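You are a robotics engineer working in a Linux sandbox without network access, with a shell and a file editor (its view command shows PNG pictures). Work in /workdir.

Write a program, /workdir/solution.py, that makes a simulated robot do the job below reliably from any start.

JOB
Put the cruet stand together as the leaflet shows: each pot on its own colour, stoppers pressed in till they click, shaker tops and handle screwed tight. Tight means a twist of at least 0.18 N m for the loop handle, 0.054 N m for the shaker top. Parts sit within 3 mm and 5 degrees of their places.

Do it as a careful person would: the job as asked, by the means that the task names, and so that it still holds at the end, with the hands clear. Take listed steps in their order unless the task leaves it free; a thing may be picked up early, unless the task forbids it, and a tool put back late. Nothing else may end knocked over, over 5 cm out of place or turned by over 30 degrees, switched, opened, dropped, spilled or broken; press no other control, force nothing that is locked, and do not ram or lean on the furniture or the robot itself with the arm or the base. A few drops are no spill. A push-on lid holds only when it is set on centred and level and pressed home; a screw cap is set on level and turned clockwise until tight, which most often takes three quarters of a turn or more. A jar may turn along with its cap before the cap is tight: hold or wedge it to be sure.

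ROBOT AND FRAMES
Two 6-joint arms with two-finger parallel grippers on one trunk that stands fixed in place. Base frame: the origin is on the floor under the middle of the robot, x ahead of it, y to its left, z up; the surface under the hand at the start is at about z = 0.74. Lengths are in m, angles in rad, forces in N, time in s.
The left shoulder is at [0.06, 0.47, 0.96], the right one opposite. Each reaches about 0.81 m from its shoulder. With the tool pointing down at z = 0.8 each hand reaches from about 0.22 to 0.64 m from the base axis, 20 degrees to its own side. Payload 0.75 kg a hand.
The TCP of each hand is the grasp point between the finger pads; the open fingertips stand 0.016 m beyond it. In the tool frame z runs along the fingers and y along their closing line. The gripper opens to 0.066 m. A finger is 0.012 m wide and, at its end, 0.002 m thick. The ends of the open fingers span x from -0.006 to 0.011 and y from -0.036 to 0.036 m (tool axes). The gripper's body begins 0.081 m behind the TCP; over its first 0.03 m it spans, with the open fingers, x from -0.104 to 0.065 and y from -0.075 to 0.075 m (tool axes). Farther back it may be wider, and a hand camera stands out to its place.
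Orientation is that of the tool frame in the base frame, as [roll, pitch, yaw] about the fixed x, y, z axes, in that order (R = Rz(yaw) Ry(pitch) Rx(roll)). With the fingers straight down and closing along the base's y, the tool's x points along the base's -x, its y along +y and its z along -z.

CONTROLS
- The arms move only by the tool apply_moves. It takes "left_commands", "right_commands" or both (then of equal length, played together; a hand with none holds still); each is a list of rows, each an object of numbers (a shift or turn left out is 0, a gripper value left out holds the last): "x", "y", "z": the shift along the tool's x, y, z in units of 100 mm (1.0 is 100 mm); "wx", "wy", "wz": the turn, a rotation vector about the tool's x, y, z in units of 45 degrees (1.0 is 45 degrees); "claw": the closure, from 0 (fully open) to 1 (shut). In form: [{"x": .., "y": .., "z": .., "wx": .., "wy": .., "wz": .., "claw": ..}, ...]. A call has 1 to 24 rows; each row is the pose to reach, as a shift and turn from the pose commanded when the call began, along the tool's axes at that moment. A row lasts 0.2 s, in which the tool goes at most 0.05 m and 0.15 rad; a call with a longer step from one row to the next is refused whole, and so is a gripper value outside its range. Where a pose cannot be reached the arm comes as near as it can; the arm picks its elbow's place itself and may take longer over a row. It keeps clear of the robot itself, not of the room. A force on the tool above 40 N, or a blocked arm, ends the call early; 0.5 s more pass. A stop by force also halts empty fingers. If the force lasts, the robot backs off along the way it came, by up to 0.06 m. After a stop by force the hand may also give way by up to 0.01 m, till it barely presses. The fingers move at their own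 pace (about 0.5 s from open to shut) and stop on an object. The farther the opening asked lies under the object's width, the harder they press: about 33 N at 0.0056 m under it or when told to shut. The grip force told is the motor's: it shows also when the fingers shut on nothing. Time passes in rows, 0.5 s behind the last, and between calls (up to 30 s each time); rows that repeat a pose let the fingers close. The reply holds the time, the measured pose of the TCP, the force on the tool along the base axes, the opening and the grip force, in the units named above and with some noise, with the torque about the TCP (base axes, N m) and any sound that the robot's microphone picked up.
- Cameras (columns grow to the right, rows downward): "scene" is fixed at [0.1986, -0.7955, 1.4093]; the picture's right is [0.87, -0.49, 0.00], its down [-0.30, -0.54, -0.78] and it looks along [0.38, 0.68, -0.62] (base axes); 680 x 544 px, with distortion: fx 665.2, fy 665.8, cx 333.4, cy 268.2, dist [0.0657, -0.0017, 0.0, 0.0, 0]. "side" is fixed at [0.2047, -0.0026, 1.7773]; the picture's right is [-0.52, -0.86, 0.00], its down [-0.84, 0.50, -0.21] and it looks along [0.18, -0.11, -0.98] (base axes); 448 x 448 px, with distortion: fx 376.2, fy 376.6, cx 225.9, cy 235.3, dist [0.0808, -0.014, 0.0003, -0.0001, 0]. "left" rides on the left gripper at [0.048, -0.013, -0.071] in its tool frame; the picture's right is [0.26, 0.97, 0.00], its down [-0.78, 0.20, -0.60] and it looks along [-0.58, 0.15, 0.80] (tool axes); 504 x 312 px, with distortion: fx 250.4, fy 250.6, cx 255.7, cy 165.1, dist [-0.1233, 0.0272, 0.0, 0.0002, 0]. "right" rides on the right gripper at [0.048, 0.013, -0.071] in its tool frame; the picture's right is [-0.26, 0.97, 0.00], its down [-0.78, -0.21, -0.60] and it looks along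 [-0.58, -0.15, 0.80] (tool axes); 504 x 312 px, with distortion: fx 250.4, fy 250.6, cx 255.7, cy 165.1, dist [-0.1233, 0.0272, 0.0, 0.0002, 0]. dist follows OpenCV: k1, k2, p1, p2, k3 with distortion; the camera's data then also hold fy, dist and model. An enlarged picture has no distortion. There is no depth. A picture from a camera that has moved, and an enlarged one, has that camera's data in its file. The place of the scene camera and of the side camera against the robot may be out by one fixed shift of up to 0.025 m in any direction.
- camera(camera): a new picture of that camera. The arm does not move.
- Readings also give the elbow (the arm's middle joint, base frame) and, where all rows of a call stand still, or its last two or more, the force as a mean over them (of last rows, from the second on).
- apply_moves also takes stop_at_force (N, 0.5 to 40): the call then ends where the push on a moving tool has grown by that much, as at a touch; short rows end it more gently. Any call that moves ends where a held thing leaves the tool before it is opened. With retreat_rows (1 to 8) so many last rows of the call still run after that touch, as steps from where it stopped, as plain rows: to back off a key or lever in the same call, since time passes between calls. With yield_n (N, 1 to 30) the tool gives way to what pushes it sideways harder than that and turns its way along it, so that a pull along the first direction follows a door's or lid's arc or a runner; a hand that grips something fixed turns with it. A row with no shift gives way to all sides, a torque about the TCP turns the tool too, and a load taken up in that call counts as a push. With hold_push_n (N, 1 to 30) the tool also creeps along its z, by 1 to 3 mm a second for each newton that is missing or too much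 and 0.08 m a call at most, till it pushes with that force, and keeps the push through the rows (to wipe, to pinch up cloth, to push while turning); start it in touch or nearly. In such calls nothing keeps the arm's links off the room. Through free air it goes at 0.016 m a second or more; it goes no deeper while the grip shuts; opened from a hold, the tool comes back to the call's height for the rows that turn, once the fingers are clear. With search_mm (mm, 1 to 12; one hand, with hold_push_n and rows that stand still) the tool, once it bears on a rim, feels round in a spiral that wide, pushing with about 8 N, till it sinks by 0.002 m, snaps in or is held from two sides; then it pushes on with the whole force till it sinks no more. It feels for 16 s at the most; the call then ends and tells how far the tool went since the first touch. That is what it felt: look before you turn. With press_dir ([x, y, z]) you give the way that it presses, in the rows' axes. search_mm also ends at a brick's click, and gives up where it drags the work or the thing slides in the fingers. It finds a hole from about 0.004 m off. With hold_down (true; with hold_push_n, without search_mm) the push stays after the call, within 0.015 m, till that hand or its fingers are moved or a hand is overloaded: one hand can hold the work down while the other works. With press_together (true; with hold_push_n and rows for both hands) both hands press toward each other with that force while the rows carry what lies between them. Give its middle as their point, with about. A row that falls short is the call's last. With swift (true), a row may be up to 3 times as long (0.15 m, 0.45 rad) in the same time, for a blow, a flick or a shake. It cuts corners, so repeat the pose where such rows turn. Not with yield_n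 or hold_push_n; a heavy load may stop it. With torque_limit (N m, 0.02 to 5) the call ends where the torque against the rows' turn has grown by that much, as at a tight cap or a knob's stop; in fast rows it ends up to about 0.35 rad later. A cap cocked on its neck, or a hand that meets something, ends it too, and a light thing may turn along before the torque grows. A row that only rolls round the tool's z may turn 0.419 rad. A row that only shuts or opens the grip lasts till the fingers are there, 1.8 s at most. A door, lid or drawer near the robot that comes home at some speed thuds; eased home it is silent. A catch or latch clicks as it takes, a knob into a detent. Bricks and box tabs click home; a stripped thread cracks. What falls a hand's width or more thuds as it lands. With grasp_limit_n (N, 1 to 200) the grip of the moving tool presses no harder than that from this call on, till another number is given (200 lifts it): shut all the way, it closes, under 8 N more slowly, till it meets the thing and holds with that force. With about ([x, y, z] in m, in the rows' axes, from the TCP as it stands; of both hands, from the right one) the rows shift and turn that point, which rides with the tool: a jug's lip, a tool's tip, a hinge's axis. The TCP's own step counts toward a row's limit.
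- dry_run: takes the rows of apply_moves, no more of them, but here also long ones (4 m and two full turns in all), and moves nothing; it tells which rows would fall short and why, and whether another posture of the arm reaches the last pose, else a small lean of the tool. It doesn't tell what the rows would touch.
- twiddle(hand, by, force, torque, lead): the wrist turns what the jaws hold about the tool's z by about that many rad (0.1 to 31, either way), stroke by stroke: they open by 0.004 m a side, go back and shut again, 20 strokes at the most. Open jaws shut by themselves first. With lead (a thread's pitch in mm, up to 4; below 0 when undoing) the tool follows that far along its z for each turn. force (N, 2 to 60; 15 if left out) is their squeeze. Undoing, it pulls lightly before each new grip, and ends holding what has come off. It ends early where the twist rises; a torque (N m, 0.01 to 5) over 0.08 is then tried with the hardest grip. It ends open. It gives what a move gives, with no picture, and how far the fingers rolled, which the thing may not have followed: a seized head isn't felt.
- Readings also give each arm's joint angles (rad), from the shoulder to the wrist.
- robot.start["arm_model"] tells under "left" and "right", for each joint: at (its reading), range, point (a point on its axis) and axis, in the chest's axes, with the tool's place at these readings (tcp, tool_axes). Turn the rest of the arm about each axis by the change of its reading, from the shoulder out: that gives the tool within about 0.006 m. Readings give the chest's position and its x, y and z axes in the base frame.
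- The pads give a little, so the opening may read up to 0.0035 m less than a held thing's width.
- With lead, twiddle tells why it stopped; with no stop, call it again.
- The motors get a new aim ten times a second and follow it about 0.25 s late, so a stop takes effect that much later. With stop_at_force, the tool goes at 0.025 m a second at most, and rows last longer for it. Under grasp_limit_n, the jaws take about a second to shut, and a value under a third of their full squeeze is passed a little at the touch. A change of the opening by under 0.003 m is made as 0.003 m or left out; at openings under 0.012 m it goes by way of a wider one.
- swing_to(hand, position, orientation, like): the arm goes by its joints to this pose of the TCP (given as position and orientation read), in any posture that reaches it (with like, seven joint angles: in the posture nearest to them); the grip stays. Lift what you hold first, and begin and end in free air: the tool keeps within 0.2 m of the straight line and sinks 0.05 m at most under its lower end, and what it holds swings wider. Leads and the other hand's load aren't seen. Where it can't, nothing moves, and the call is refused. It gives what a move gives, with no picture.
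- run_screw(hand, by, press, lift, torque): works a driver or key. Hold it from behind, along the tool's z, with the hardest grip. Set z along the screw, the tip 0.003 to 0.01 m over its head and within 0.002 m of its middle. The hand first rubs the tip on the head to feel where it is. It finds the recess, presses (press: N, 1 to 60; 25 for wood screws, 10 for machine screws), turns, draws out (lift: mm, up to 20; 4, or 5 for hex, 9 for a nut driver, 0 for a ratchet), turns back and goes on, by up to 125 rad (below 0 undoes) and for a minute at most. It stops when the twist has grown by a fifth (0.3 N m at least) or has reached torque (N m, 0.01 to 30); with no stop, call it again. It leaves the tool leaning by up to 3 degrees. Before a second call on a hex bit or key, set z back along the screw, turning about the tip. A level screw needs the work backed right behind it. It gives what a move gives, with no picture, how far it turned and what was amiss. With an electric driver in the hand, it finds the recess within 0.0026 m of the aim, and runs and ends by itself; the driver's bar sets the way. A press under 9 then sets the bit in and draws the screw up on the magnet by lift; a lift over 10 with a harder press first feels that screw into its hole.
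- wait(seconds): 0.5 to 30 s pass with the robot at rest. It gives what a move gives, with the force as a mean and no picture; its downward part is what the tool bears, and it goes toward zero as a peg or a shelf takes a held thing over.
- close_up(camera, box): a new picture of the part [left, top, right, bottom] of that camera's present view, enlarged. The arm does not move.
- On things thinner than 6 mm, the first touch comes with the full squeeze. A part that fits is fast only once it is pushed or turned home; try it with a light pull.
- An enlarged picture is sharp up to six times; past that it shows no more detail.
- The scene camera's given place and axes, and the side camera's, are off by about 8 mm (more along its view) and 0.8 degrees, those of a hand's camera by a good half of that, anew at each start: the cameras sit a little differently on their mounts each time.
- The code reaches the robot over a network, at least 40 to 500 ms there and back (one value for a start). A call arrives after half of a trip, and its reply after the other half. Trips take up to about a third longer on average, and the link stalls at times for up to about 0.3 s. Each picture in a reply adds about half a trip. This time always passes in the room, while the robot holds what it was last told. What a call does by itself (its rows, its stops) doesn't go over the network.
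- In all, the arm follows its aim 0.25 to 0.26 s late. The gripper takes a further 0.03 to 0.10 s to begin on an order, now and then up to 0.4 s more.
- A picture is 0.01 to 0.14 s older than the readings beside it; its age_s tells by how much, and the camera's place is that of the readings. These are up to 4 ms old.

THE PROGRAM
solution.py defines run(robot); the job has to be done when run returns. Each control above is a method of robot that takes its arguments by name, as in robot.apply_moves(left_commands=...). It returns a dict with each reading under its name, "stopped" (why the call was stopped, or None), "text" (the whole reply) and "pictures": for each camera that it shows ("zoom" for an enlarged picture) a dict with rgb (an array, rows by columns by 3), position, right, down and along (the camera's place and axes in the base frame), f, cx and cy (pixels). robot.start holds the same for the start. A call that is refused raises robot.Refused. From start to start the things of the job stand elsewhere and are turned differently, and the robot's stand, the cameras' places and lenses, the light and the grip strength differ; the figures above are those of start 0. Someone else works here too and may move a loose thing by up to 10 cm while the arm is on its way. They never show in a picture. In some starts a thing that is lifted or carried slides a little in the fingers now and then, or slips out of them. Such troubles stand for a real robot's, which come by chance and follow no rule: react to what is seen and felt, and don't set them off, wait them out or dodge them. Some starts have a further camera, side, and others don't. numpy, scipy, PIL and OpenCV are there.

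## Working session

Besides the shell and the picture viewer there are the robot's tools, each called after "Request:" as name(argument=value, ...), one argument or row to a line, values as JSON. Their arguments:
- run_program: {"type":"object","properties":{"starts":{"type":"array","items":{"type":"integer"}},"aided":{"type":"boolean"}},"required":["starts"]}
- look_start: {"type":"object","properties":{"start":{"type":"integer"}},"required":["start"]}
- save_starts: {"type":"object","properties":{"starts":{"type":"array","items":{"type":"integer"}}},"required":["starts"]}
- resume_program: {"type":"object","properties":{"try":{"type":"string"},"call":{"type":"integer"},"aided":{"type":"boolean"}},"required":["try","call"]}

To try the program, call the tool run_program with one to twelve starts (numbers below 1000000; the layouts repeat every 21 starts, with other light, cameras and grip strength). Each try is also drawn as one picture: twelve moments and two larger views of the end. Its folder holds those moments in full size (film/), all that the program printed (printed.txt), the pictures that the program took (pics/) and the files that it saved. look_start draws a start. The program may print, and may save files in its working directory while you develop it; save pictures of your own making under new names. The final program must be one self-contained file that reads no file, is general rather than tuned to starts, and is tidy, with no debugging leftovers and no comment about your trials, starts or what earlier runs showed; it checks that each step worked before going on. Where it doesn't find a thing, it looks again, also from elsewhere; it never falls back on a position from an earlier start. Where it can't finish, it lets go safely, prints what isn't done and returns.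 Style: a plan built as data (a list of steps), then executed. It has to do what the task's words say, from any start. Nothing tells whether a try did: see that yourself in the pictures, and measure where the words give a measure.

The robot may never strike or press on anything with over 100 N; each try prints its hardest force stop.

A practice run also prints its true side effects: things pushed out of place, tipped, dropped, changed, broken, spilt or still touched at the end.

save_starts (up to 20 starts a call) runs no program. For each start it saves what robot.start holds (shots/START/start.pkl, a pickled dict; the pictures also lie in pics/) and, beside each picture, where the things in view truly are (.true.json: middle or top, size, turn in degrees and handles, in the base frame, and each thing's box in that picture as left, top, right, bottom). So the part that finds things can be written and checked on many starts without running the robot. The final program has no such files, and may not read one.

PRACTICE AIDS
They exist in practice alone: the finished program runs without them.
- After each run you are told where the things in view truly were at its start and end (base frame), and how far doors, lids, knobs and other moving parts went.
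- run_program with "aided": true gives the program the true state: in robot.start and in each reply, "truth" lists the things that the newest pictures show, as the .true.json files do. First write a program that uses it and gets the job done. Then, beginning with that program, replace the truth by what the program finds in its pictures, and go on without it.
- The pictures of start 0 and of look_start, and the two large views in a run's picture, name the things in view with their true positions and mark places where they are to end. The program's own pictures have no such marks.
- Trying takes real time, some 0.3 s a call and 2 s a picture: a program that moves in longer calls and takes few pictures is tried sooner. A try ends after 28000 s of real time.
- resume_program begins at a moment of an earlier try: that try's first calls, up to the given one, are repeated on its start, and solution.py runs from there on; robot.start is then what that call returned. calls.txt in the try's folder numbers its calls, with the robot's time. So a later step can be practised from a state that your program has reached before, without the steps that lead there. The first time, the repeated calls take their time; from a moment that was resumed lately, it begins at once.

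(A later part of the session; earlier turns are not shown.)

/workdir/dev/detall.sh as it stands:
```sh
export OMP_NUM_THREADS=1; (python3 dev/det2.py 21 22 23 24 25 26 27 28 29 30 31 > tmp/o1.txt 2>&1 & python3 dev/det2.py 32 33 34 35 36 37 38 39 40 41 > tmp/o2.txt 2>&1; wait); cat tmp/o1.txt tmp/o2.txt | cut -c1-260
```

```bash
cd /workdir && cat src/e_plan.py src/f_bench.py
```

```text
from d_view import *


# ------------------------------------------------------------------ planning

class Thing:
    """A part of the kit or of its surroundings; pose is None while it is not known where it is."""

    def __init__(self, name, kind, colour):
        self.name, self.kind, self.colour, self.shape = name, kind, colour, SHAPES[kind]
        self.pose = None
        self.doubtful = self.strayed = self.stuck = self.fitted = self.fast = False
        self.host = self.guide = self.socket = self.entry = None

    @property
    def seat(self):
        """Where the thing belongs on its host."""
        return self.host.pose @ pose(self.socket)

    @property
    def mouth(self):
        """Where the thing is when, on its way down, it first meets its guide."""
        return self.guide.pose @ pose((*self.socket[:2], self.entry + (self.seat - self.guide.pose)[2, 3]))

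    @property
    def middle(self):
        return carry(self.pose, self.shape.middle[None])[0]

    @property
    def skin(self):
        return carry(self.pose, self.shape.skin)


def block(xs, ys, zs):
    return np.stack(np.meshgrid(xs, ys, zs), -1).reshape(-1, 3) * MM


BODY_SKIN = np.vstack([block((-19, 19), np.linspace(-75, 75, 9), (-76, -110)),
                       block((0,), np.linspace(-66, 66, 8), (-76,)),
                       block((38, 62), (-22, 0, 22), (-68, -100)),
                       block((-104, -83, -62, -41), (-24, 0, 24), (-81,)),
                       block((-104,), (-24, 24), (-105, -130)),
                       block((-40, 40), (-40, 40), (-135, -170, -210))])
# The robot's own trunk, and the plinth under it, whose straight front is taken as part of a very wide circle.
ROBOT = np.array([rod((0, 0, 0), (0, 0, 1500), 150), rod((-20000, 0, 0), (-20000, 0, 845), 20188)])


def hand_skin(gap):
    """Points on the gripper, and the distance that each is to keep."""
    finger = FINGER_SKIN + (0, gap / 2, 0)
    points = np.vstack([finger, finger * (1, -1, 1), BODY_SKIN])
    return points, np.interp(points[:, 2], (-0.1, -0.06, 0.01), (0.008, 0.002, 0))


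def solids_of(shape, T):
    return np.hstack([carry(T, shape.solids[:, :3]), shape.solids[:, 3:6] @ T[:3, :3].T, shape.solids[:, 6:]])


def room(points, keep, solids, horizon=0.04):
    """For each set of points (sets x points x 3), how far it stays from the solids, up to horizon."""
    flat = points.reshape(-1, 3)
    free = np.full(len(flat), horizon)
    for start, axis, (r0, z0, dr, dz) in zip(solids[:, :3], solids[:, 3:6], solids[:, 6:]):
        middle, extent = start + axis * (z0 + dz / 2), np.abs(axis) * dz / 2 + max(r0, r0 + dr) + horizon
        near = np.flatnonzero(np.abs(flat[:, 0] - middle[0]) < extent[0])
        near = near[(np.abs(flat[near, 1:] - middle[1:]) < extent[1:]).all(1)]
        if len(near):
            away = flat[near] - middle
            z = away @ axis
            side = np.sqrt(np.abs((away * away).sum(1) - z * z)) - r0 - dr * np.clip(z / dz + 0.5, 0, 1)
            end = np.abs(z) - dz / 2
            distance = np.where((side > 0) & (end > 0), np.hypot(side, end), np.maximum(side, end))
            free[near] = np.minimum(free[near], distance)
    return (free.reshape(points.shape[:-1]) - keep).min(-1)


def ease(q):
    """How far the joints are from their limits, from a stretched elbow and from a straight wrist."""
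    limits = np.minimum(q - JOINT_LOW, JOINT_HIGH - q).min(-1)
    return np.minimum(limits, np.minimum(q[..., 2] - 0.45, q[..., 4] - 0.2))


class Space:
    """What a hand keeps clear of: solids, a ground that rises where nothing is known, and poses that have failed."""

    def __init__(self, solids, ground, shunned):
        self.solids, self.ground, self.shunned = np.vstack([ROBOT, solids]), ground, shunned

    def headroom(self, points, keep):
        return (points[..., 2] - self.ground(points) - keep).min(-1)


def burden(arm, tools, gap, space, rise=0.03, caution=2):
    """Cost of standing at each of these tool poses; infinite where the arm cannot or the hand would touch."""
    q = arm.solve(tools)
    margin = np.minimum(ease(q), ease(arm.solve(raised(tools, rise))))
    cost = np.full(margin.shape, np.inf)
    able = margin > 0
    skin, keep = hand_skin(gap)
    able[able] = space.headroom(carry(tools[able], skin), caution * keep) > 0.8 * MM
    able[able] = room(carry(tools[able], BODY_SKIN - 0.03 * EZ), 0.008, ROBOT) > 0
    clearance = room(carry(tools[able], skin), keep, space.solids, 0.025)
    cost[able] = np.where(clearance > 0, 3 * np.exp(-margin[able] / 0.15) + 3 * np.exp(-np.abs(clearance) / 0.003)
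                          + 0.05 * q[able][..., 3] ** 2 + 0.02 * q[able][..., 5] ** 2, np.inf)
    for failed in space.shunned if able.any() else ():
        cost[able] += 5 * np.exp(-((gap_between(failed, tools[able]) / np.repeat([0.03, 0.6], 3)) ** 2).sum(-1))
    return cost


def route(arm, start, goal, space, load):
    """Joint angles that lead from start to goal, up, over and down again."""
    skin, keep = hand_skin(arm.gap)
    skin, keep = np.vstack([skin, load]), np.r_[keep, np.zeros(len(load))]

    def clearance(points):
        return np.minimum(room(points, keep, space.solids), space.headroom(points, keep))

    def ladder(q):
        rungs = [q]
        for above in arm.solve(raised(arm.place(q), np.arange(1, 6) * 0.028)):
            if ease(above) < -0.05 or np.abs(above - rungs[-1]).max() > 0.5:
                break
            rungs.append(above)
        return rungs + [rungs[-1] - (0, 0.1 * k, 0, 0, 0, 0) for k in range(1, 8)]

    up, down = ladder(start), ladder(goal)
    for i, j in sorted(np.ndindex(len(up), len(down)), key=lambda pair: sum(pair) + 0.2 * abs(pair[0] - pair[1])):
        ends = carry(arm.place([up[i], down[j]]), skin)
        length = max(np.linalg.norm(ends[1] - ends[0], axis=1).max(), 0.15 * np.abs(up[i] - down[j]).max())
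        if ends[..., 2].min() < TABLE + min(0.115, 0.6 * length) or clearance(ends).min() <= 0:
            continue
        share = np.linspace(0, 1, int(length / 0.012) + 3)
        wanted = np.minimum(0.022, (clearance(ends) + 0.5 * length * np.stack([share, 1 - share], 1)).min(1) - 2 * MM)
        if (clearance(carry(arm.place(up[i] + share[:, None] * (down[j] - up[i])), skin)) > wanted).all():
            return np.array(up[1:i + 1] + down[j::-1])
    raise Trouble('there is no free way for the %s arm' % arm.side)
from e_plan import *

KIT = (('base', 'base', 'metal'), ('collar', 'collar', 'metal'), ('gallery', 'gallery', 'metal'),
       ('oil cruet', 'cruet', 'green'), ('vinegar cruet', 'cruet', 'brown'), ('sauce cruet', 'cruet', 'red'),
       ('oil stopper', 'stopper', 'green'), ('vinegar stopper', 'stopper', 'brown'),
       ('sauce stopper', 'stopper', 'red'), ('salt shaker', 'shaker', 'white'), ('pepper shaker', 'shaker', 'black'),
       ('first top', 'top', 'metal'), ('second top', 'top', 'metal'), ('crock', 'crock', 'yellow'),
       ('liner', 'liner', 'blue'), ('lid', 'lid', 'yellow'), ('handle', 'handle', 'metal'), ('rest', 'rest', 'wood'))
PARKED = (0.25, -15, 1.08, 0, 0)
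OPEN = 0.066


def station(arm, distance, azimuth, height, tilt, roll):
    """Joint angles for a tool pose given around the shoulder, in degrees and mirrored for the left arm."""
    mirror = 1 if arm.side == 'right' else -1
    azimuth = mirror * azimuth * DEG
    point = SHOULDER[arm.side] * (1, 1, 0) + (distance * np.cos(azimuth), distance * np.sin(azimuth), height)
    return arm.solve(tool_pose(point, azimuth, tilt * DEG, mirror * roll * DEG))


def hull_of(points):
    """The sides of an outline round the points: outward normals, and how far out each side lies."""
    normals = spin(EZ, np.arange(24) * np.pi / 12)[:, :2, 0]
    return normals, (points @ normals.T).max(0)


def outside(hull, points):
    return (points[..., :2] @ hull[0].T - hull[1]).max(-1)


class Bench:
    """The arms, what is known of the things on the table, and the ways to look at them."""

    def __init__(self, robot):
        self.robot = robot
        self.arms = [Arm(robot, side) for side in SHOULDER]
        self.things = {name: Thing(name, kind, colour) for name, kind, colour in KIT}
        self.base = self.things['base']
        self.dice, self.failures, self.attempt, self.shunned = np.random.default_rng(0), 0, np.eye(4), []
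        self.forget()

    def forget(self):
        self.rig, self.back = Rig(self.arms), 0.8
        self.field = self.spread = self.court = None
        for thing in self.things.values():
            thing.pose = None
        for arm in self.arms:
            arm.errors = np.zeros(15)

    def missing(self):
        return [thing for thing in self.things.values() if thing.pose is None]

    def standing(self, *skip):
        held = [arm.load for arm in self.arms]
        return [t for t in self.things.values() if t.pose is not None and t not in skip and t not in held]

    def solids(self, *skip):
        return np.vstack([np.zeros((0, 10))] + [solids_of(t.shape, t.pose) for t in self.standing(*skip)])

    def space(self, *skip):
        return Space(self.solids(*skip), self.ground, self.shunned)

    def fence(self):
        """Take the patch that the kit is spread over as the only part of the table that is known to be clear."""
        self.field = hull_of(np.array([thing.middle[:2] for thing in self.standing()]))
        self.spread = np.vstack([thing.skin for thing in self.standing()])
        self.widen()

    def widen(self):
        """Let the hands come down over that patch, and also wherever a thing has rolled to."""
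        points = np.vstack([self.spread] + [thing.skin for thing in self.standing()])[:, :2]
        self.court, self.back = hull_of(np.vstack([points, points * (0, 1)])), points[:, 0].max()

    def table(self, radius):
        """Places on the table where a disc of this radius lies within the patch."""
        places = block(np.arange(250, 750, 12), np.arange(-700, 700, 12), (1000 * TABLE,))
        return places[outside(self.field, places) < -radius]

    def ground(self, points):
        beyond = 0.13 if self.court is None else outside(self.court, points)
        unknown = max([0] + [2 * thing.shape.middle[2] + 0.005 for thing in self.missing() if thing.kind != 'handle'])
        wall = np.clip(2.5 * (points[..., 0] - self.back - 0.03), 0, 0.35)
        return TABLE + np.maximum(np.clip(1.2 * (beyond - 0.03), unknown, 0.15), wall)

    def others(self, arm, *skip):
        shown = [(t.shape, t.pose) for t in self.standing(*skip)]
        return shown + ([(arm.load.shape, arm.tool @ arm.hold)] if arm and arm.load and arm.load not in skip else [])

    def way(self, arm, goal):
        space, load = self.space(), carry(arm.hold, arm.load.shape.skin) if arm.load else np.zeros((0, 3))
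        try:
            return route(arm, arm.q, goal, space, load)
        except Trouble:
            via = station(arm, *PARKED)
            return np.vstack([route(arm, arm.q, via, space, load), route(arm, via, goal, space, load)])

    def go(self, arm, goal):
        stopped = arm.follow(self.way(arm, goal))
        if stopped or np.linalg.norm((arm.tool - arm.place(goal))[:3, 3]) > 0.015:
            raise Trouble('the %s arm was held up on its way' % arm.side)

    def park(self, arm):
        goal = station(arm, *PARKED)
        if np.abs(goal - arm.q).max() > 0.15:
            self.go(arm, goal)

    def make_way(self, arm):
        for other in self.arms:
            if other is not arm:
                self.park(other)

    def note(self, view, thing, T, shape, **more):  # dev
        self.robot.note('fit', name=thing.name, pose=T, errors=view.arm.errors.copy(), q=view.reading, gap=view.gap, side=view.arm.side, others=[(t.kind, t.pose) for t in self.standing(thing)], shiny=shape.shiny, pic=view.number, told=view.arm.told_mount, **more)  # dev

    def wide(self, arm):
        arm.call('wait', seconds=0.5)
        return View(self.robot.camera(camera=arm.side)['pictures'][arm.side], arm)

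    def zoom(self, arm, box):
        return View(self.robot.close_up(camera=arm.side, box=[int(edge) for edge in box])['pictures']['zoom'], arm)

    def photo(self, arm, points, border=0.0):
        """An enlarged picture that takes in these points."""
        arm.call('wait', seconds=0.5)
        lens = View(arm.first_picture, arm, arm.reading)
        uv, pad = lens.project(points), border / lens.pixel(points.mean(0)) + 3
        low, high = np.clip(uv.min(0) - pad, 0, lens.size), np.clip(uv.max(0) + pad, 0, lens.size)
        half = np.maximum((high - low) / 2, 24)
        middle = np.clip((low + high) / 2, half, lens.size - half)
        return self.zoom(arm, np.round(np.r_[middle - half, middle + half]))

    def viewpoints(self, arm, point, distance, count=1500):
        """Joint angles from which the camera has the point in free sight, and what each costs."""
        draw = self.dice.uniform
        tools = tool_pose(np.zeros((count, 3)), heading(point - arm.shoulder) + draw(-1.3, 1.3, count),
                          draw(0, 1, count) ** 2, draw(-np.pi, np.pi, count))
        sight = arm.mount[:3, :3] @ unit((0, -0.26, 1))
        aim = arm.mount[:3, 3] + sight * draw(0.9, 1.15, (count, 1)) * distance
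        tools[:, :3, 3] = point - np.einsum('nij,nj->ni', tools[:, :3, :3], aim)
        tools = tools[(tools[:, :3, :3] @ sight)[:, 2] < -0.55]
        cost = burden(arm, raised(tools, -0.02), arm.gap + 0.02, self.space(), 0.02)
        return arm.solve(tools[np.isfinite(cost)]), cost[np.isfinite(cost)]
```

```bash
cd /workdir && timeout 570 bash dev/detall.sh
```

```text
21 47s bias [ 0.7 -0.1  0. ] mad 1.2 ['sauce cruet 2mm 0d m0.38']
22 50s bias [0.7 1.5 0.2] mad 1.0 ['handle 2mm 0d m0.43']
23 52s bias [ 0.8 -0.4  0. ] mad 1.3 ['second top 1mm 0d m0.40']
24 49s bias [0.5 0.6 0.1] mad 1.2 []
25 50s bias [ 0.8  0.1 -0.1] mad 1.1 ['handle 2mm 1d m0.41']
26 44s bias [1.  0.6 0.1] mad 1.0 ['oil cruet 3mm 0d m0.37', 'vinegar cruet 2mm 0d m0.34', 'sauce cruet 2mm 0d m0.43', 'liner 2mm 0d m0.42', 'handle 2mm 0d m0.41']
27 47s bias [-0.   0.6  0.1] mad 0.9 ['oil stopper 1mm 0d m0.38', 'second top 1mm 0d m0.41', 'handle 2mm 3d m0.35']
28 49s bias [-0.6  0.   0. ] mad 1.4 ['collar 4mm 0d m0.55', 'lid 1023mm 0d m0.28', 'handle 1mm 1d m0.40']
29 41s bias [-0.2  0.2  0.1] mad 1.0 ['second top 1mm 0d m0.40', 'handle 1mm 1d m0.35']
30 42s bias [ 1.5 -0.3 -0. ] mad 1.0 ['second top 0mm 0d m0.42', 'handle 2mm 1d m0.43']
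31 45s bias [-0.5  0.1  0. ] mad 0.8 ['oil cruet 1mm 0d m0.40', 'handle 0mm 1d m0.43']
32 48s bias [ 0.2 -0.3  0.1] mad 0.9 ['collar 1mm 0d m0.41', 'vinegar stopper 1mm 1d m0.41', 'second top 0mm 0d m0.43', 'handle 0mm 1d m0.33']
33 45s bias [1.  0.5 0. ] mad 1.2 ['second top 2mm 0d m0.41']
34 49s bias [0.4 1.  0.2] mad 0.9 ['crock 1mm 0d m0.37']
35 47s bias [ 0.4  0.  -0. ] mad 1.2 ['second top 1mm 0d m0.35', 'handle 1mm 1d m0.41']
36 43s bias [ 0.2 -0.5  0.1] mad 1.2 ['crock 5mm 0d m0.74', 'handle 1mm 1d m0.36']
37 45s bias [ 0.7 -0.4  0. ] mad 0.9 ['second top 1mm 0d m0.37']
38 51s bias [ 0.3 -0.2  0. ] mad 1.1 ['handle 1mm 1d m0.42']
39 51s bias [-0.6 -1.1  0.1] mad 1.4 ['second top 2mm 0d m0.37', 'handle 2mm 0d m0.41']
40 44s bias [0.  0.1 0. ] mad 0.8 ['collar 0mm 0d m0.41', 'second top 0mm 0d m0.43', 'handle 0mm 0d m0.43']
41 47s bias [-0.3 -0.4  0. ] mad 1.3 ['collar 1mm 0d m0.35', 'second top 2mm 1d m0.42']
```

Request:
run_program(
  starts=[124,130,136,141,142,143],
)

```text
start 124: the program ran to its end; ended at 1946 s after 1394 calls; force stops 0; side effects: none; picture: runs/031_start124/film.png
truly, at the start (base frame, m): cruet base middle [0.554, 0.057, 0.777], turned 25.0 degrees; spacer collar middle [0.332, 0.078, 0.755], turned 121.0 degrees; ring gallery middle [0.483, 0.275, 0.75], turned 93.0 degrees; oil cruet middle [0.645, -0.165, 0.794], turned -170.0 degrees; vinegar cruet middle [0.436, -0.249, 0.794], turned -127.0 degrees; sauce cruet middle [0.508, -0.262, 0.794], turned 119.0 degrees; salt shaker middle [0.358, -0.245, 0.77], turned -1.0 degrees; mustard crock middle [0.615, -0.273, 0.766], turned 121.0 degrees; mustard liner middle [0.341, -0.173, 0.765], turned -94.0 degrees; mustard lid middle [0.636, -0.092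, 0.753], turned -172.0 degrees; pepper shaker middle [0.557, -0.118, 0.77], turned -43.0 degrees; loop handle middle [0.407, -0.029, 0.748], turned 110.0 degrees; oil stopper middle [0.343, 0.181, 0.76], turned 11.0 degrees; vinegar stopper middle [0.342, 0.021, 0.75], turned 117.0 degrees; sauce stopper middle [0.439, -0.133, 0.75], turned 157.0 degrees; shaker top middle [0.276, -0.092, 0.75], turned -102.0 degrees
truly, at the end (base frame, m): cruet base middle [0.369, 0.045, 0.777], turned 73.0 degrees; spacer collar middle [0.369, 0.044, 0.767], turned 123.0 degrees; ring gallery middle [0.367, 0.045, 0.792], turned 73.0 degrees; oil cruet middle [0.328, 0.006, 0.806], turned -57.0 degrees; vinegar cruet middle [0.315, 0.061, 0.806], turned -47.0 degrees; sauce cruet middle [0.357, 0.099, 0.806], turned -169.0 degrees; salt shaker middle [0.382, -0.01, 0.782], turned 81.0 degrees; mustard crock middle [0.423, 0.027, 0.778], turned 147.0 degrees; mustard liner middle [0.423, 0.027, 0.787], turned -138.0 degrees; mustard lid middle [0.423, 0.028, 0.819], turned -90.0 degrees; pepper shaker middle [0.409, 0.082, 0.782], turned 23.0 degrees; loop handle middle [0.369, 0.044, 0.874], turned 170.0 degrees; oil stopper middle [0.328, 0.006, 0.867], turned -15.0 degrees; vinegar stopper middle [0.315, 0.061, 0.867], turned -98.0 degrees; sauce stopper middle [0.357, 0.099, 0.867], turned -62.0 degrees; shaker top middle [0.382, -0.01, 0.814], turned -118.0 degrees
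DONE calls 1394 clock 1946 real 3362 cpu 192 rss 554
[261 422] Lost('the collar ')
[301 484] Lost('the gallery ')
[400 621] Lost('the vinegar cruet ')
[501 762] Lost('the oil stopper ')
[625 933] Lost('the salt shaker ')
[676 995] Lost('the salt shaker ')
[752 1100] Lost('the first top ')
[1062 1486] Lost('the crock ')
[1108 1550] Lost('the liner ')
[1154 1618] Lost('the lid ')
[1198 1679] Lost('the handle ')

start 130: the program ran to its end; ended at 1722 s after 1137 calls; force stops 0; side effects: none; picture: runs/031_start130/film.png
truly, at the start (base frame, m): cruet base middle [0.54, -0.02, 0.777], turned -90.0 degrees; spacer collar middle [0.35, 0.023, 0.755], turned -80.0 degrees; ring gallery middle [0.602, 0.174, 0.75], turned -98.0 degrees; oil cruet middle [0.663, -0.163, 0.794], turned -128.0 degrees; vinegar cruet middle [0.335, -0.297, 0.794], turned -102.0 degrees; sauce cruet middle [0.679, -0.077, 0.794], turned -72.0 degrees; salt shaker middle [0.428, -0.323, 0.77], turned -175.0 degrees; mustard crock middle [0.397, -0.245, 0.766], turned -74.0 degrees; mustard liner middle [0.586, -0.312, 0.765], turned -13.0 degrees; mustard lid middle [0.593, -0.229, 0.753], turned 19.0 degrees; pepper shaker middle [0.67, -0.27, 0.77], turned 88.0 degrees; loop handle middle [0.319, 0.207, 0.753], turned -6.0 degrees; oil stopper middle [0.529, 0.29, 0.75], turned -73.0 degrees; vinegar stopper middle [0.481, -0.161, 0.75], turned -163.0 degrees; sauce stopper middle [0.314, -0.133, 0.75], turned -8.0 degrees; shaker top middle [0.413, -0.088, 0.75], turned -138.0 degrees
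truly, at the end (base frame, m): cruet base middle [0.444, -0.095, 0.777], turned -62.0 degrees; ring gallery middle [0.446, -0.094, 0.792], turned -62.0 degrees; oil cruet middle [0.445, -0.038, 0.806], turned -74.0 degrees; vinegar cruet middle [0.493, -0.068, 0.806], turned 133.0 degrees; sauce cruet middle [0.491, -0.124, 0.806], turned -11.0 degrees; salt shaker middle [0.397, -0.065, 0.782], turned 170.0 degrees; mustard crock middle [0.395, -0.12, 0.778], turned -5.0 degrees; mustard liner middle [0.396, -0.121, 0.787], turned 55.0 degrees; mustard lid middle [0.397, -0.121, 0.819], turned 76.0 degrees; pepper shaker middle [0.441, -0.151, 0.782], turned 95.0 degrees; loop handle middle [0.444, -0.094, 0.874], turned 42.0 degrees; oil stopper middle [0.445, -0.038, 0.867], turned 85.0 degrees; vinegar stopper middle [0.493, -0.068, 0.867], turned -103.0 degrees; sauce stopper middle [0.491, -0.124, 0.867], turned -101.0 degrees; shaker top middle [0.441, -0.151, 0.814], turned -70.0 degrees; shaker top middle [0.397, -0.065, 0.814], turned 107.0 degrees
DONE calls 1137 clock 1722 real 3206 cpu 140 rss 587

start 136: the program ran to its end; ended at 1662 s after 1174 calls; force stops 0; side effects: none; picture: runs/031_start136/film.png
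truly, at the start (base frame, m): cruet base middle [0.48, -0.086, 0.777], turned -91.0 degrees; spacer collar middle [0.439, 0.182, 0.755], turned -123.0 degrees; ring gallery middle [0.581, 0.12, 0.75], turned -86.0 degrees; oil cruet middle [0.615, -0.04, 0.794], turned 62.0 degrees; vinegar cruet middle [0.628, -0.301, 0.794], turned -107.0 degrees; sauce cruet middle [0.686, -0.367, 0.794], turned 76.0 degrees; salt shaker middle [0.378, -0.324, 0.77], turned -164.0 degrees; mustard crock middle [0.341, -0.394, 0.766], turned -25.0 degrees; mustard liner middle [0.348, -0.109, 0.765], turned 20.0 degrees; mustard lid middle [0.638, -0.132, 0.753], turned -169.0 degrees; pepper shaker middle [0.485, -0.335, 0.77], turned 48.0 degrees; loop handle middle [0.329, 0.293, 0.748], turned 179.0 degrees; oil stopper middle [0.484, 0.233, 0.75], turned -100.0 degrees; vinegar stopper middle [0.292, 0.171, 0.75], turned 162.0 degrees; sauce stopper middle [0.366, -0.221, 0.75], turned 168.0 degrees; shaker top middle [0.441, -0.235, 0.75], turned 165.0 degrees
truly, at the end (base frame, m): cruet base middle [0.413, -0.083, 0.777], turned -103.0 degrees; spacer collar middle [0.413, -0.083, 0.767], turned -57.0 degrees; ring gallery middle [0.415, -0.083, 0.792], turned -103.0 degrees; oil cruet middle [0.451, -0.042, 0.806], turned 124.0 degrees; vinegar cruet middle [0.468, -0.095, 0.806], turned -89.0 degrees; sauce cruet middle [0.43, -0.137, 0.806], turned -160.0 degrees; salt shaker middle [0.397, -0.03, 0.782], turned 127.0 degrees; mustard crock middle [0.359, -0.07, 0.778], turned -1.0 degrees; mustard liner middle [0.359, -0.071, 0.787], turned -18.0 degrees; mustard lid middle [0.359, -0.07, 0.819], turned 136.0 degrees; pepper shaker middle [0.375, -0.124,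 0.782], turned -13.0 degrees; loop handle middle [0.413, -0.083, 0.874], turned 30.0 degrees; oil stopper middle [0.451, -0.042, 0.867], turned 96.0 degrees; vinegar stopper middle [0.468, -0.095, 0.867], turned 120.0 degrees; sauce stopper middle [0.43, -0.137, 0.867], turned 156.0 degrees; shaker top middle [0.397, -0.03, 0.814], turned 16.0 degrees
DONE calls 1174 clock 1662 real 3224 cpu 124 rss 563

start 141: the program ran to its end; ended at 1365 s after 1071 calls; force stops 0; side effects: none; picture: runs/031_start141/film.png
truly, at the start (base frame, m): cruet base middle [0.471, -0.05, 0.777], turned -86.0 degrees; spacer collar middle [0.648, -0.109, 0.755], turned 52.0 degrees; ring gallery middle [0.566, 0.149, 0.75], turned -78.0 degrees; oil cruet middle [0.347, -0.209, 0.794], turned -173.0 degrees; vinegar cruet middle [0.609, -0.259, 0.794], turned 123.0 degrees; sauce cruet middle [0.588, -0.376, 0.794], turned -175.0 degrees; salt shaker middle [0.578, -0.181, 0.77], turned 92.0 degrees; mustard crock middle [0.51, -0.365, 0.766], turned 111.0 degrees; mustard liner middle [0.647, -0.164, 0.765], turned -13.0 degrees; mustard lid middle [0.39, -0.366, 0.753], turned 100.0 degrees; pepper shaker middle [0.44, -0.258, 0.77], turned 69.0 degrees; loop handle middle [0.334, 0.026, 0.756], turned 117.0 degrees; oil stopper middle [0.401, 0.225, 0.75], turned 113.0 degrees; vinegar stopper middle [0.274, -0.084, 0.75], turned -102.0 degrees; sauce stopper middle [0.276, -0.138, 0.75], turned -178.0 degrees; shaker top middle [0.376, -0.295, 0.75], turned -55.0 degrees
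truly, at the end (base frame, m): cruet base middle [0.412, -0.08, 0.777], turned -65.0 degrees; spacer collar middle [0.412, -0.079, 0.767], turned 36.0 degrees; ring gallery middle [0.413, -0.079, 0.792], turned -65.0 degrees; oil cruet middle [0.415, -0.024, 0.806], turned -105.0 degrees; vinegar cruet middle [0.462, -0.056, 0.806], turned 150.0 degrees; sauce cruet middle [0.457, -0.112, 0.806], turned -131.0 degrees; salt shaker middle [0.366, -0.048, 0.782], turned 113.0 degrees; mustard crock middle [0.362, -0.103, 0.778], turned -174.0 degrees; mustard liner middle [0.362, -0.103, 0.787], turned -77.0 degrees; mustard lid middle [0.362, -0.103, 0.819], turned 134.0 degrees; pepper shaker middle [0.407, -0.136, 0.782], turned 13.0 degrees; loop handle middle [0.411, -0.079, 0.874], turned 131.0 degrees; oil stopper middle [0.416, -0.024, 0.867], turned 138.0 degrees; vinegar stopper middle [0.462, -0.056, 0.867], turned -81.0 degrees; sauce stopper middle [0.457, -0.112, 0.867], turned -71.0 degrees; shaker top middle [0.366, -0.048, 0.814], turned -101.0 degrees
DONE calls 1071 clock 1365 real 2688 cpu 121 rss 534

start 142: the program ran to its end; ended at 1644 s after 1357 calls; force stops 0; side effects: none; picture: runs/031_start142/film.png
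truly, at the start (base frame, m): cruet base middle [0.604, 0.118, 0.777], turned 88.0 degrees; spacer collar middle [0.407, 0.144, 0.755], turned 105.0 degrees; ring gallery middle [0.619, 0.351, 0.75], turned -91.0 degrees; oil cruet middle [0.409, -0.101, 0.794], turned -56.0 degrees; vinegar cruet middle [0.582, -0.16, 0.794], turned -157.0 degrees; sauce cruet middle [0.486, -0.046, 0.794], turned -142.0 degrees; salt shaker middle [0.336, -0.004, 0.77], turned -29.0 degrees; mustard crock middle [0.425, 0.027, 0.766], turned -29.0 degrees; mustard liner middle [0.655, -0.099, 0.765], turned 27.0 degrees; mustard lid middle [0.276, 0.122, 0.753], turned 80.0 degrees; pepper shaker middle [0.385, -0.177, 0.77], turned -155.0 degrees; loop handle middle [0.299, 0.355, 0.748], turned 151.0 degrees; oil stopper middle [0.451, 0.127, 0.75], turned 164.0 degrees; vinegar stopper middle [0.466, 0.307, 0.75], turned 115.0 degrees; sauce stopper middle [0.396, 0.325, 0.75], turned 159.0 degrees; shaker top middle [0.305, -0.072, 0.75], turned -120.0 degrees
truly, at the end (base frame, m): cruet base middle [0.503, 0.197, 0.777], turned 103.0 degrees; spacer collar middle [0.504, 0.197, 0.767], turned 59.0 degrees; ring gallery middle [0.502, 0.196, 0.792], turned 104.0 degrees; oil cruet middle [0.488, 0.143, 0.806], turned -4.0 degrees; vinegar cruet middle [0.449, 0.185, 0.806], turned -69.0 degrees; sauce cruet middle [0.466, 0.237, 0.806], turned -165.0 degrees; salt shaker middle [0.541, 0.156, 0.782], turned -164.0 degrees; mustard crock middle [0.558, 0.21, 0.778], turned -24.0 degrees; mustard liner middle [0.558, 0.21, 0.787], turned 95.0 degrees; mustard lid middle [0.558, 0.21, 0.819], turned 98.0 degrees; pepper shaker middle [0.52, 0.25, 0.782], turned 123.0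 degrees; loop handle middle [0.504, 0.197, 0.874], turned -25.0 degrees; oil stopper middle [0.488, 0.143, 0.867], turned 178.0 degrees; vinegar stopper middle [0.449, 0.185, 0.867], turned 92.0 degrees; sauce stopper middle [0.466, 0.237, 0.867], turned 67.0 degrees; shaker top middle [0.52, 0.25, 0.814], turned 0.0 degrees
DONE calls 1357 clock 1644 real 3079 cpu 146 rss 549
[335 476] Trouble('the right arm was held up on its way')
[1310 1590] Trouble('the lid does not sit in its place')

start 143: the program ran to its end; ended at 2461 s after 1999 calls; force stops 0; side effects: none; picture: runs/031_start143/film.png
truly, at the start (base frame, m): cruet base middle [0.576, -0.016, 0.777], turned -97.0 degrees; spacer collar middle [0.677, 0.177, 0.755], turned -46.0 degrees; ring gallery middle [0.554, 0.184, 0.75], turned -100.0 degrees; oil cruet middle [0.688, -0.183, 0.794], turned -170.0 degrees; vinegar cruet middle [0.57, -0.236, 0.794], turned 90.0 degrees; sauce cruet middle [0.585, -0.316, 0.794], turned 23.0 degrees; salt shaker middle [0.4, -0.225, 0.77], turned 51.0 degrees; mustard crock middle [0.587, -0.163, 0.766], turned 78.0 degrees; mustard liner middle [0.329, -0.132, 0.765], turned 40.0 degrees; mustard lid middle [0.5, -0.232, 0.753], turned -14.0 degrees; pepper shaker middle [0.711, -0.339, 0.77], turned 14.0 degrees; loop handle middle [0.339, 0.182, 0.752], turned 154.0 degrees; oil stopper middle [0.426, 0.299, 0.75], turned -166.0 degrees; vinegar stopper middle [0.393, 0.031, 0.75], turned 156.0 degrees; sauce stopper middle [0.392, -0.153, 0.75], turned -137.0 degrees; shaker top middle [0.338, -0.029, 0.75], turned -108.0 degrees
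truly, at the end (base frame, m): cruet base middle [0.438, -0.098, 0.777], turned -48.0 degrees; spacer collar middle [0.437, -0.097, 0.767], turned -42.0 degrees; ring gallery middle [0.436, -0.096, 0.792], turned 11.0 degrees; oil cruet middle [0.425, -0.043, 0.806], turned -167.0 degrees; vinegar cruet middle [0.478, -0.06, 0.806], turned -170.0 degrees; sauce cruet middle [0.594, -0.303, 0.794], turned -68.0 degrees; salt shaker middle [0.4, -0.225, 0.77], turned 51.0 degrees; mustard crock middle [0.587, -0.163, 0.766], turned 78.0 degrees; mustard liner middle [0.442, -0.256, 0.765], turned -20.0 degrees; mustard lid middle [0.5, -0.232, 0.753], turned -14.0 degrees; pepper shaker middle [0.711, -0.339, 0.77], turned 14.0 degrees; loop handle middle [0.339, 0.182, 0.752], turned 154.0 degrees; oil stopper middle [0.426, 0.299, 0.75], turned -166.0 degrees; vinegar stopper middle [0.393, 0.031, 0.75], turned 156.0 degrees; sauce stopper middle [0.469, -0.302, 0.75], turned -6.0 degrees; shaker top middle [0.338, -0.029, 0.75], turned -108.0 degrees
LEFT ('fit', 'sauce cruet') because the gallery is not where it was expected calls 1999 clock 2461 real 4136 cpu 203 rss 534
[340 575] Trouble('the right arm was held up on its way')
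[623 884] Lost('the gallery ')
[860 1135] Lost('the gallery ')
[1093 1410] Lost('the gallery ')
[1321 1657] Lost('the gallery ')
[1553 1930] Lost('the gallery ')
[1753 2168] Lost('the gallery ')
[1981 2432] Lost('the gallery ')
```

```bash
cd /workdir; ls runs/031_start143 | head -30; awk -F'[][ ]' '$2>=270 && $2<=640' runs/031_start143/log.txt | cut -c1-200
```

```text
calls.txt
film
film.png
log.txt
pics
printed.txt
rec.pkl
solution.py
state_133.pkl
state_205.pkl
state_241.pkl
state_273.pkl
state_292.pkl
state_323.pkl
state_388.pkl
[273 477]     far 0.53 after 0.53
[273 477] measure gallery sup 0.53 share 0.78  [0.5  0.3  0.32] [ 0.05  0.53 -0.77]
[273 477] sits gallery [0.44 0.36 0.32] 0.5
[273 477] == align gallery
[273 477] align 80.7704721287117
[279 495]     far 0.56 after 0.56
[279 495] measure gallery sup 0.56 share 0.70  [-0.32 -0.05  0.37] [-0.01  0.09  0.55]
[281 497] review base 0.66/0.5 salt shaker 0.92/1.0 liner 0.78/1.0
[285 501] take gallery right miss [-0.82  0.28  0.3 ] gap 20.7 of 37 at [1.56 1.2  8.48] tilt 0 q [44. 46. 68.  0. 66. 42.] [1.4 0.4 3.7]
[292 511]     far 0.56 after 0.56
[292 511] measure gallery sup 0.56 share 0.72  [-0.63 -0.79  0.38] [-0.13 -0.05 -0.36]
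[292 511] align 0.5745162532891623
[292 511] == fit oil cruet
[292 511] plan oil cruet direct 1.3 pick 0.4 put 0.1
[296 519] measure oil cruet sup 0.82 share 0.87  [-0.64 -0.97 -0.09] [ 0.22 -0.17  0.33]
[298 521] review pepper shaker 0.78/1.0 crock 0.83/1.0
[301 525] take oil cruet right miss [-0.84  0.73 -1.39] gap 20.9 of 38 at [-1.25  1.33  8.6 ] tilt 50 q [  32.   54.   58.  -50.   34. -112.] [-5.7 -1.9  1.9]
[305 530] in_hand oil cruet sup 0.75 share 0.59 [-0.39 -0.9  -0.06] [-0.49  0.08 -0.04]
[305 530]     bias right [1.32 0.66]
[305 530] peephole [-40.   0.   0.] 0.64 from 0.23
[308 533]     far 0.56 after 0.55
[308 533] measure gallery sup 0.55 share 0.38  [0.03 1.13 0.06] [-0.03 -0.04 -0.25]
[313 539] probe [0. 0. 0.] from [ 0.22 -0.51  3.81]
[314 541]   at [ 1.08 -1.4  -9.05] [0.  0.4 0.9]
[317 544]   down [ 1.75 -0.89  0.46] [-2.4 -2.9  4. ]
[323 550] measure oil cruet sup 0.82 share 0.64  [1.86 0.73 0.68] [ 0.48 -0.46  1.15]
[323 550] sits oil cruet [2.27 1.2  0.69] 0.7
[323 550] == fit vinegar cruet
[323 550] plan vinegar cruet direct 0.4 pick 0.1 put 0.1
[327 559] measure vinegar cruet sup 0.77 share 1.00  [-1.56  0.22 -0.35] [ 0.11 -0.07  0.11]
[329 561] review sauce cruet 0.75/1.0 crock 0.89/1.0
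[332 564] take vinegar cruet right miss [ 0.48 -0.62  0.06] gap 20.5 of 38 at [1.81 0.46 8.73] tilt 10 q [25. 42. 66. -1. 61.  4.] [-5.9 -1.3  0.8]
[336 570] in_hand vinegar cruet sup 0.81 share 0.85 [ 0.46 -1.3  -0.55] [-0.63 -0.11 -0.2 ]
[336 570]     bias right [1.28 0.58]
[336 570] peephole [-30.   -51.96  10.  ] 0.40 from 0.22
[339 573]     far 0.61 after 0.61
[339 573] measure gallery sup 0.61 share 0.35  [-0.39 -0.51  0.04] [ 0.06 -0.05 -1.05]
[340 575] TROUBLE Trouble('the right arm was held up on its way') 
[347 583] in_hand vinegar cruet sup 0.78 share 0.85 [-0.11  0.08  0.18] [ 0.05 -0.04 -0.33]
[347 583]     bias right [1.32 0.66]
[355 592] measure vinegar cruet sup 0.78 share 0.98  [-0.57 -0.73 -0.46] [ 0.03 -0.27  0.8 ]
[355 592] plan vinegar cruet direct 0.5 pick 0.1 put 0.2
[359 599] measure vinegar cruet sup 0.81 share 1.00  [-0.07 -0.91 -0.08] [0.2  0.08 0.07]
[361 601] review base 0.62/0.4 crock 0.94/0.7
[364 605] take vinegar cruet right miss [ 0.62 -0.4   0.42] gap 20.5 of 38 at [0.22 2.38 8.51] tilt 20 q [  30.   40.   73.  -19.   55. -122.] [-0.6 -1.6  0.5]
[369 617] in_hand vinegar cruet sup 0.84 share 0.84 [1.32 1.41 0.07] [-0.69  0.11  0.28]
[369 617]     bias right [1.28 0.75]
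[369 617] peephole [ 10.   -17.32   0.  ] 0.72 from 0.65
[372 619]     far 0.59 after 0.59
[372 619] measure gallery sup 0.59 share 0.32  [ 0.6  -0.42 -0.26] [ 0.02 -0.02 -0.05]
[376 624] probe [0. 0. 0.] from [-0.32 -0.46  4.73]
[378 626]   at [ 0.68  0.16 -8.19] [0.2 1.  0.3]
[382 630]   down [ 2.29 -0.77  0.85] [1.  0.6 0.4]
[388 636] measure vinegar cruet sup 0.83 share 1.00  [1.94 0.2  0.17] [ 0.1  -0.17 -0.63]
[388 636] sits vinegar cruet [1.82 0.34 0.17] 0.2
[388 636] == fit sauce cruet
[388 636] plan sauce cruet direct 0.3 pick 0.1 put 0.1
[392 644] measure sauce cruet sup 0.75 share 1.00  [-0.36 -0.44 -0.74] [ 0.09 -0.11 -0.56]
[394 646] review pepper shaker 0.73/0.7 crock 0.90/1.0
[398 650] take sauce cruet right miss [ 0.53 -0.26  0.86] gap 20.6 of 38 at [0.57 0.94 8.03] tilt 10 q [16. 39. 72.  1. 59. -4.] [-0.3  0.7  3.2]
[402 656] in_hand sauce cruet sup 0.80 share 0.83 [ 0.46 -0.87 -0.72] [-0.42 -0.31 -0.48]
[402 656]     bias right [1.24 0.66]
[402 656] peephole [-20.   -34.64   0.  ] 0.62 from 0.35
[405 658]     far 0.63 after 0.63
[405 658] measure gallery sup 0.63 share 0.43  [-0.47  0.73  0.27] [ 0.03 -0.03  0.27]
[410 664] probe [0. 0. 0.] from [-0.47 -0.23  4.91]
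[413 667]     push 3 [-0.26 -2.07  3.81] [-2.8 -1.7  1.7]
[413 667]   at [-1.16 -2.69 -4.18] [-2.8 -1.7  1.7]
[414 668]   down [ 3.68  0.72 32.92] [-3.5 -4.2  6.2]
[419 673] in_hand sauce cruet sup 0.82 share 0.81 [-2.92 -0.5  -0.02] [ 0.03  1.82 -0.74]
[419 673]     bias right [1.24 0.62]
[419 673] peephole [-30.   -51.96  10.  ] 0.56 from 0.34
[422 676]     far 0.59 after 0.58
[422 676] measure gallery sup 0.58 share 0.46  [-0.46  0.46  0.29] [-0.02 -0.02  0.31]
[426 680] probe [2.2 0.  0. ] from [ 1.82 -0.25  3.81]
[428 683]     push 3 [-0.6  -0.38  3.62] [ 0.3 -0.2  5.6]
[428 683]   at [ 1.52 -0.18 -4.38] [ 0.3 -0.2  5.6]
[429 684]   down [ 2.77 -0.05 32.48] [-0.2 -0.9 12.7]
[434 689] in_hand sauce cruet sup 0.81 share 0.83 [-0.66 -0.73  0.11] [-0.22  0.5  -0.6 ]
[434 689]     bias right [1.24 0.66]
[434 689] peephole [-30.   -51.96  10.  ] 0.56 from 0.38
[437 692]     far 0.60 after 0.59
[437 692] measure gallery sup 0.59 share 0.48  [ 0.18 -0.08  0.1 ] [ 0.03 -0.03  0.14]
[440 696] probe [-1.1   1.91  0.  ] from [-0.28  2.2   3.92]
[442 698]     push 3 [ 1.91 -0.63  5.23] [1.8 0.  7.9]
[442 698]   at [ 1.88  2.13 -2.76] [1.8 0.  7.9]
[448 704] probe [-1.1  -1.91  0.  ] from [-1.26 -2.    2.  ]
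[450 706]     push 3 [1.66 0.1  5.67] [0.8 1.6 7.9]
[450 706]   at [ 1.33 -1.51 -2.32] [0.8 1.6 7.9]
[455 711] in_hand sauce cruet sup 0.80 share 0.83 [-1.5  -0.67  0.1 ] [-0.05  0.96 -0.51]
[455 711]     bias right [1.24 0.67]
[455 711] peephole [-30.   -51.96  10.  ] 0.56 from 0.34
[458 714]     far 0.61 after 0.60
[458 714] measure gallery sup 0.60 share 0.47  [-0.1  -0.27  0.2 ] [ 0.04 -0.03  0.04]
[462 719] probe [0. 0. 0.] from [-0.63  0.26  0.55]
[464 722]     push 3 [ 1.52 -1.    3.6 ] [0.6 0.6 5.4]
[464 722]   at [ 1.13 -0.15 -4.38] [0.6 0.6 5.4]
[465 722]   down [ 2.17  0.64 32.75] [-2.7 -2.4 11.8]
[470 727] in_hand sauce cruet sup 0.83 share 0.82 [-0.86 -1.21 -0.  ] [-0.49  0.76 -0.57]
[470 727]     bias right [1.24 0.66]
[470 727] peephole [-30.   -51.96  10.  ] 0.56 from 0.34
[473 730]     far 0.61 after 0.61
[473 730] measure gallery sup 0.61 share 0.46  [0.57 0.02 0.26] [0.03 0.03 0.46]
[476 734] probe [1.1  1.91 0.  ] from [1.67 2.57 4.27]
[479 737]     push 3 [ 0.83 -1.22  4.09] [-1.2 -1.   2.4]
[479 737]   at [ 1.97  0.85 -3.91] [-1.2 -1.   2.4]
[480 738]   down [ 5.64  3.22 33.85] [-2.3 -2.1 11.5]
[485 743] in_hand sauce cruet sup 0.79 share 0.76 [-3.62 -2.22 -0.04] [-0.88  2.43 -0.28]
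[485 743]     bias right [1.25 0.62]
[485 743] peephole [-30.   -51.96  10.  ] 0.38 from 0.09
[488 745]     far 0.52 after 0.52
[488 745] measure gallery sup 0.52 share 0.39  [-0.4   0.08  0.03] [0.06 0.08 0.87]
[494 752] probe [-2.2  0.   0. ] from [-1.63  0.21  3.03]
[496 754]     push 3 [0.7  0.71 6.01] [ 0.5 -1.4  6.6]
[496 754]   at [-0.2   1.28 -1.99] [ 0.5 -1.4  6.6]
[500 758] probe [ 1.1  -1.91  0.  ] from [ 1.02 -2.56  5.06]
[503 762]     push 3 [ 0.49 -0.21  4.37] [1.  2.3 5. ]
[503 762]   at [ 1.69 -2.7  -3.64] [1.  2.3 5. ]
[504 762]   down [ 3.96  0.24 33.38] [-0.8 -1.   8.1]
[509 767] in_hand sauce cruet sup 0.83 share 0.77 [-0.77 -1.38 -0.14] [-0.72  0.7  -0.1 ]
[509 767]     bias right [1.26 0.58]
[509 767] peephole [-30.   -51.96  10.  ] 0.40 from 0.08
[512 770]     far 0.59 after 0.59
[512 770] measure gallery sup 0.59 share 0.36  [ 0.28 -0.21  0.23] [-0.01 -0.02 -0.5 ]
[516 775] probe [0. 0. 0.] from [ 0.52 -0.3   1.49]
[518 777]     push 3 [0.12 0.02 3.75] [1.4 0.3 5.8]
[518 777]   at [ 1.06  0.07 -4.25] [1.4 0.3 5.8]
[519 778]   down [ 3.43  2.07 32.64] [-1.8 -1.5 13.1]
[524 783] in_hand sauce cruet sup 0.82 share 0.76 [-1.17 -0.84 -0.02] [-0.36  0.79 -0.07]
[524 783]     bias right [1.27 0.58]
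[524 783] peephole [-30.   -51.96  10.  ] 0.27 from 0.04
[527 785]     far 0.60 after 0.60
[527 785] measure gallery sup 0.60 share 0.33  [0.01 0.11 0.19] [-0.02  0.    0.98]
[536 795] probe [3.5 0.  0. ] from [ 3.3  -1.47 -0.5 ]
[538 797]     push 3 [-0.31  0.95  3.36] [-0.3 -0.4  6.9]
[538 797]   at [ 3.6  -0.51 -4.64] [-0.3 -0.4  6.9]
[539 798]   down [ 4.74  1.16 32.61] [-1.3 -1.8 13.3]
[544 802] in_hand sauce cruet sup 0.81 share 0.77 [-2.03 -1.34 -0.06] [-0.54  1.4  -0.06]
[544 802]     bias right [1.26 0.57]
[544 802] peephole [-30.   -51.96  10.  ] 0.30 from 0.03
[547 805]     far 0.57 after 0.57
[547 805] measure gallery sup 0.57 share 0.31  [-0.06  0.15  0.2 ] [-0.01 -0.02 -0.9 ]
[552 811] probe [-1.75  3.03  0.  ] from [-1.94  2.49  2.89]
[554 813]     push 3 [-1.44 -1.32  6.58] [ 0.4 -1.6  5.7]
[554 813]   at [-4.01  0.49 -1.45] [ 0.4 -1.6  5.7]
[559 818] probe [-1.75 -3.03  0.  ] from [-2.18 -3.46  0.69]
[561 821]     push 3 [ 1.21 -0.15  6.07] [0.7 1.1 6.4]
[561 821]   at [-0.64 -3.08 -1.91] [0.7 1.1 6.4]
[566 825] in_hand sauce cruet sup 0.78 share 0.75 [-0.52  0.3  -0.1 ] [ 0.15  0.39 -0.4 ]
[566 825]     bias right [1.26 0.54]
[566 825] peephole [-30.   -51.96  10.  ] 0.08 from 0.01
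[569 828]     far 0.57 after 0.57
[569 828] measure gallery sup 0.57 share 0.23  [ 0.44 -0.55  0.07] [0.03 0.03 0.58]
[573 833] probe [0. 0. 0.] from [ 0.66 -0.43  5.43]
[576 836]     push 3 [-0.15 -0.51  3.58] [0.3 1.2 3.6]
[576 836]   at [ 0.11 -0.51 -4.43] [0.3 1.2 3.6]
[577 836]   down [ 2.62  1.58 32.94] [-1.4  0.5 10.7]
[582 842] in_hand sauce cruet sup 0.84 share 0.74 [-0.95 -1.36 -0.02] [-0.36  0.89  0.71]
[582 842]     bias right [1.26 0.5 ]
[582 842] peephole [ 30.   -51.96 -45.  ] 0.50 from 0.12
[585 845]     far 0.50 after 0.50
[585 845] measure gallery sup 0.50 share 0.32  [-0.73  0.77 -0.41] [0.01 0.13 1.3 ]
[589 850] probe [1.75 3.03 0.  ] from [1.53 3.4  4.1 ]
[592 853]     push 3 [1.64 1.83 5.69] [4.5 1.5 6.5]
[592 853]   at [ 3.99  6.14 -2.24] [4.5 1.5 6.5]
[601 861] probe [-3.5  0.   0. ] from [-1.41 -0.28  0.93]
[603 863]     push 3 [ 2.25 -0.83  4.37] [ 0.9 -0.9  4.4]
[603 863]   at [ 1.73 -1.68 -3.64] [ 0.9 -0.9  4.4]
[604 864]   down [ 5.34  2.83 34.07] [-1.7 -1.5  8.6]
[609 870] in_hand sauce cruet sup 0.77 share 0.72 [-1.79 -0.37  0.2 ] [-0.3   0.87  0.61]
[609 870]     bias right [1.26 0.54]
[609 870] peephole [-60.   0.  10.] 0.04 from 0.00
[612 872]     far 0.69 after 0.69
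[612 872] measure gallery sup 0.69 share 0.15  [ 0.29  0.53 -0.29] [ 0.03 -0.03 -0.72]
[617 878] probe [ 1.75 -3.03  0.  ] from [ 1.16 -2.27  5.13]
[620 881]     push 3 [0.25 0.21 3.63] [-1.6 -0.2  4.8]
[620 881]   at [ 1.7  -1.43 -4.38] [-1.6 -0.2  4.8]
[621 882]   down [ 5.22  1.89 32.92] [-2.3  0.2 12.4]
[623 884] TROUBLE Lost('the gallery is not where it was expected') 
[630 892] in_hand sauce cruet sup 0.78 share 0.70 [-3.17  0.23 -0.21] [-1.21  1.76  0.01]
[630 892]     bias right [1.26 0.5 ]
[638 901] measure sauce cruet sup 0.81 share 0.83  [ 1.65  1.19 -0.93] [-0.38 -0.19  1.2 ]
```

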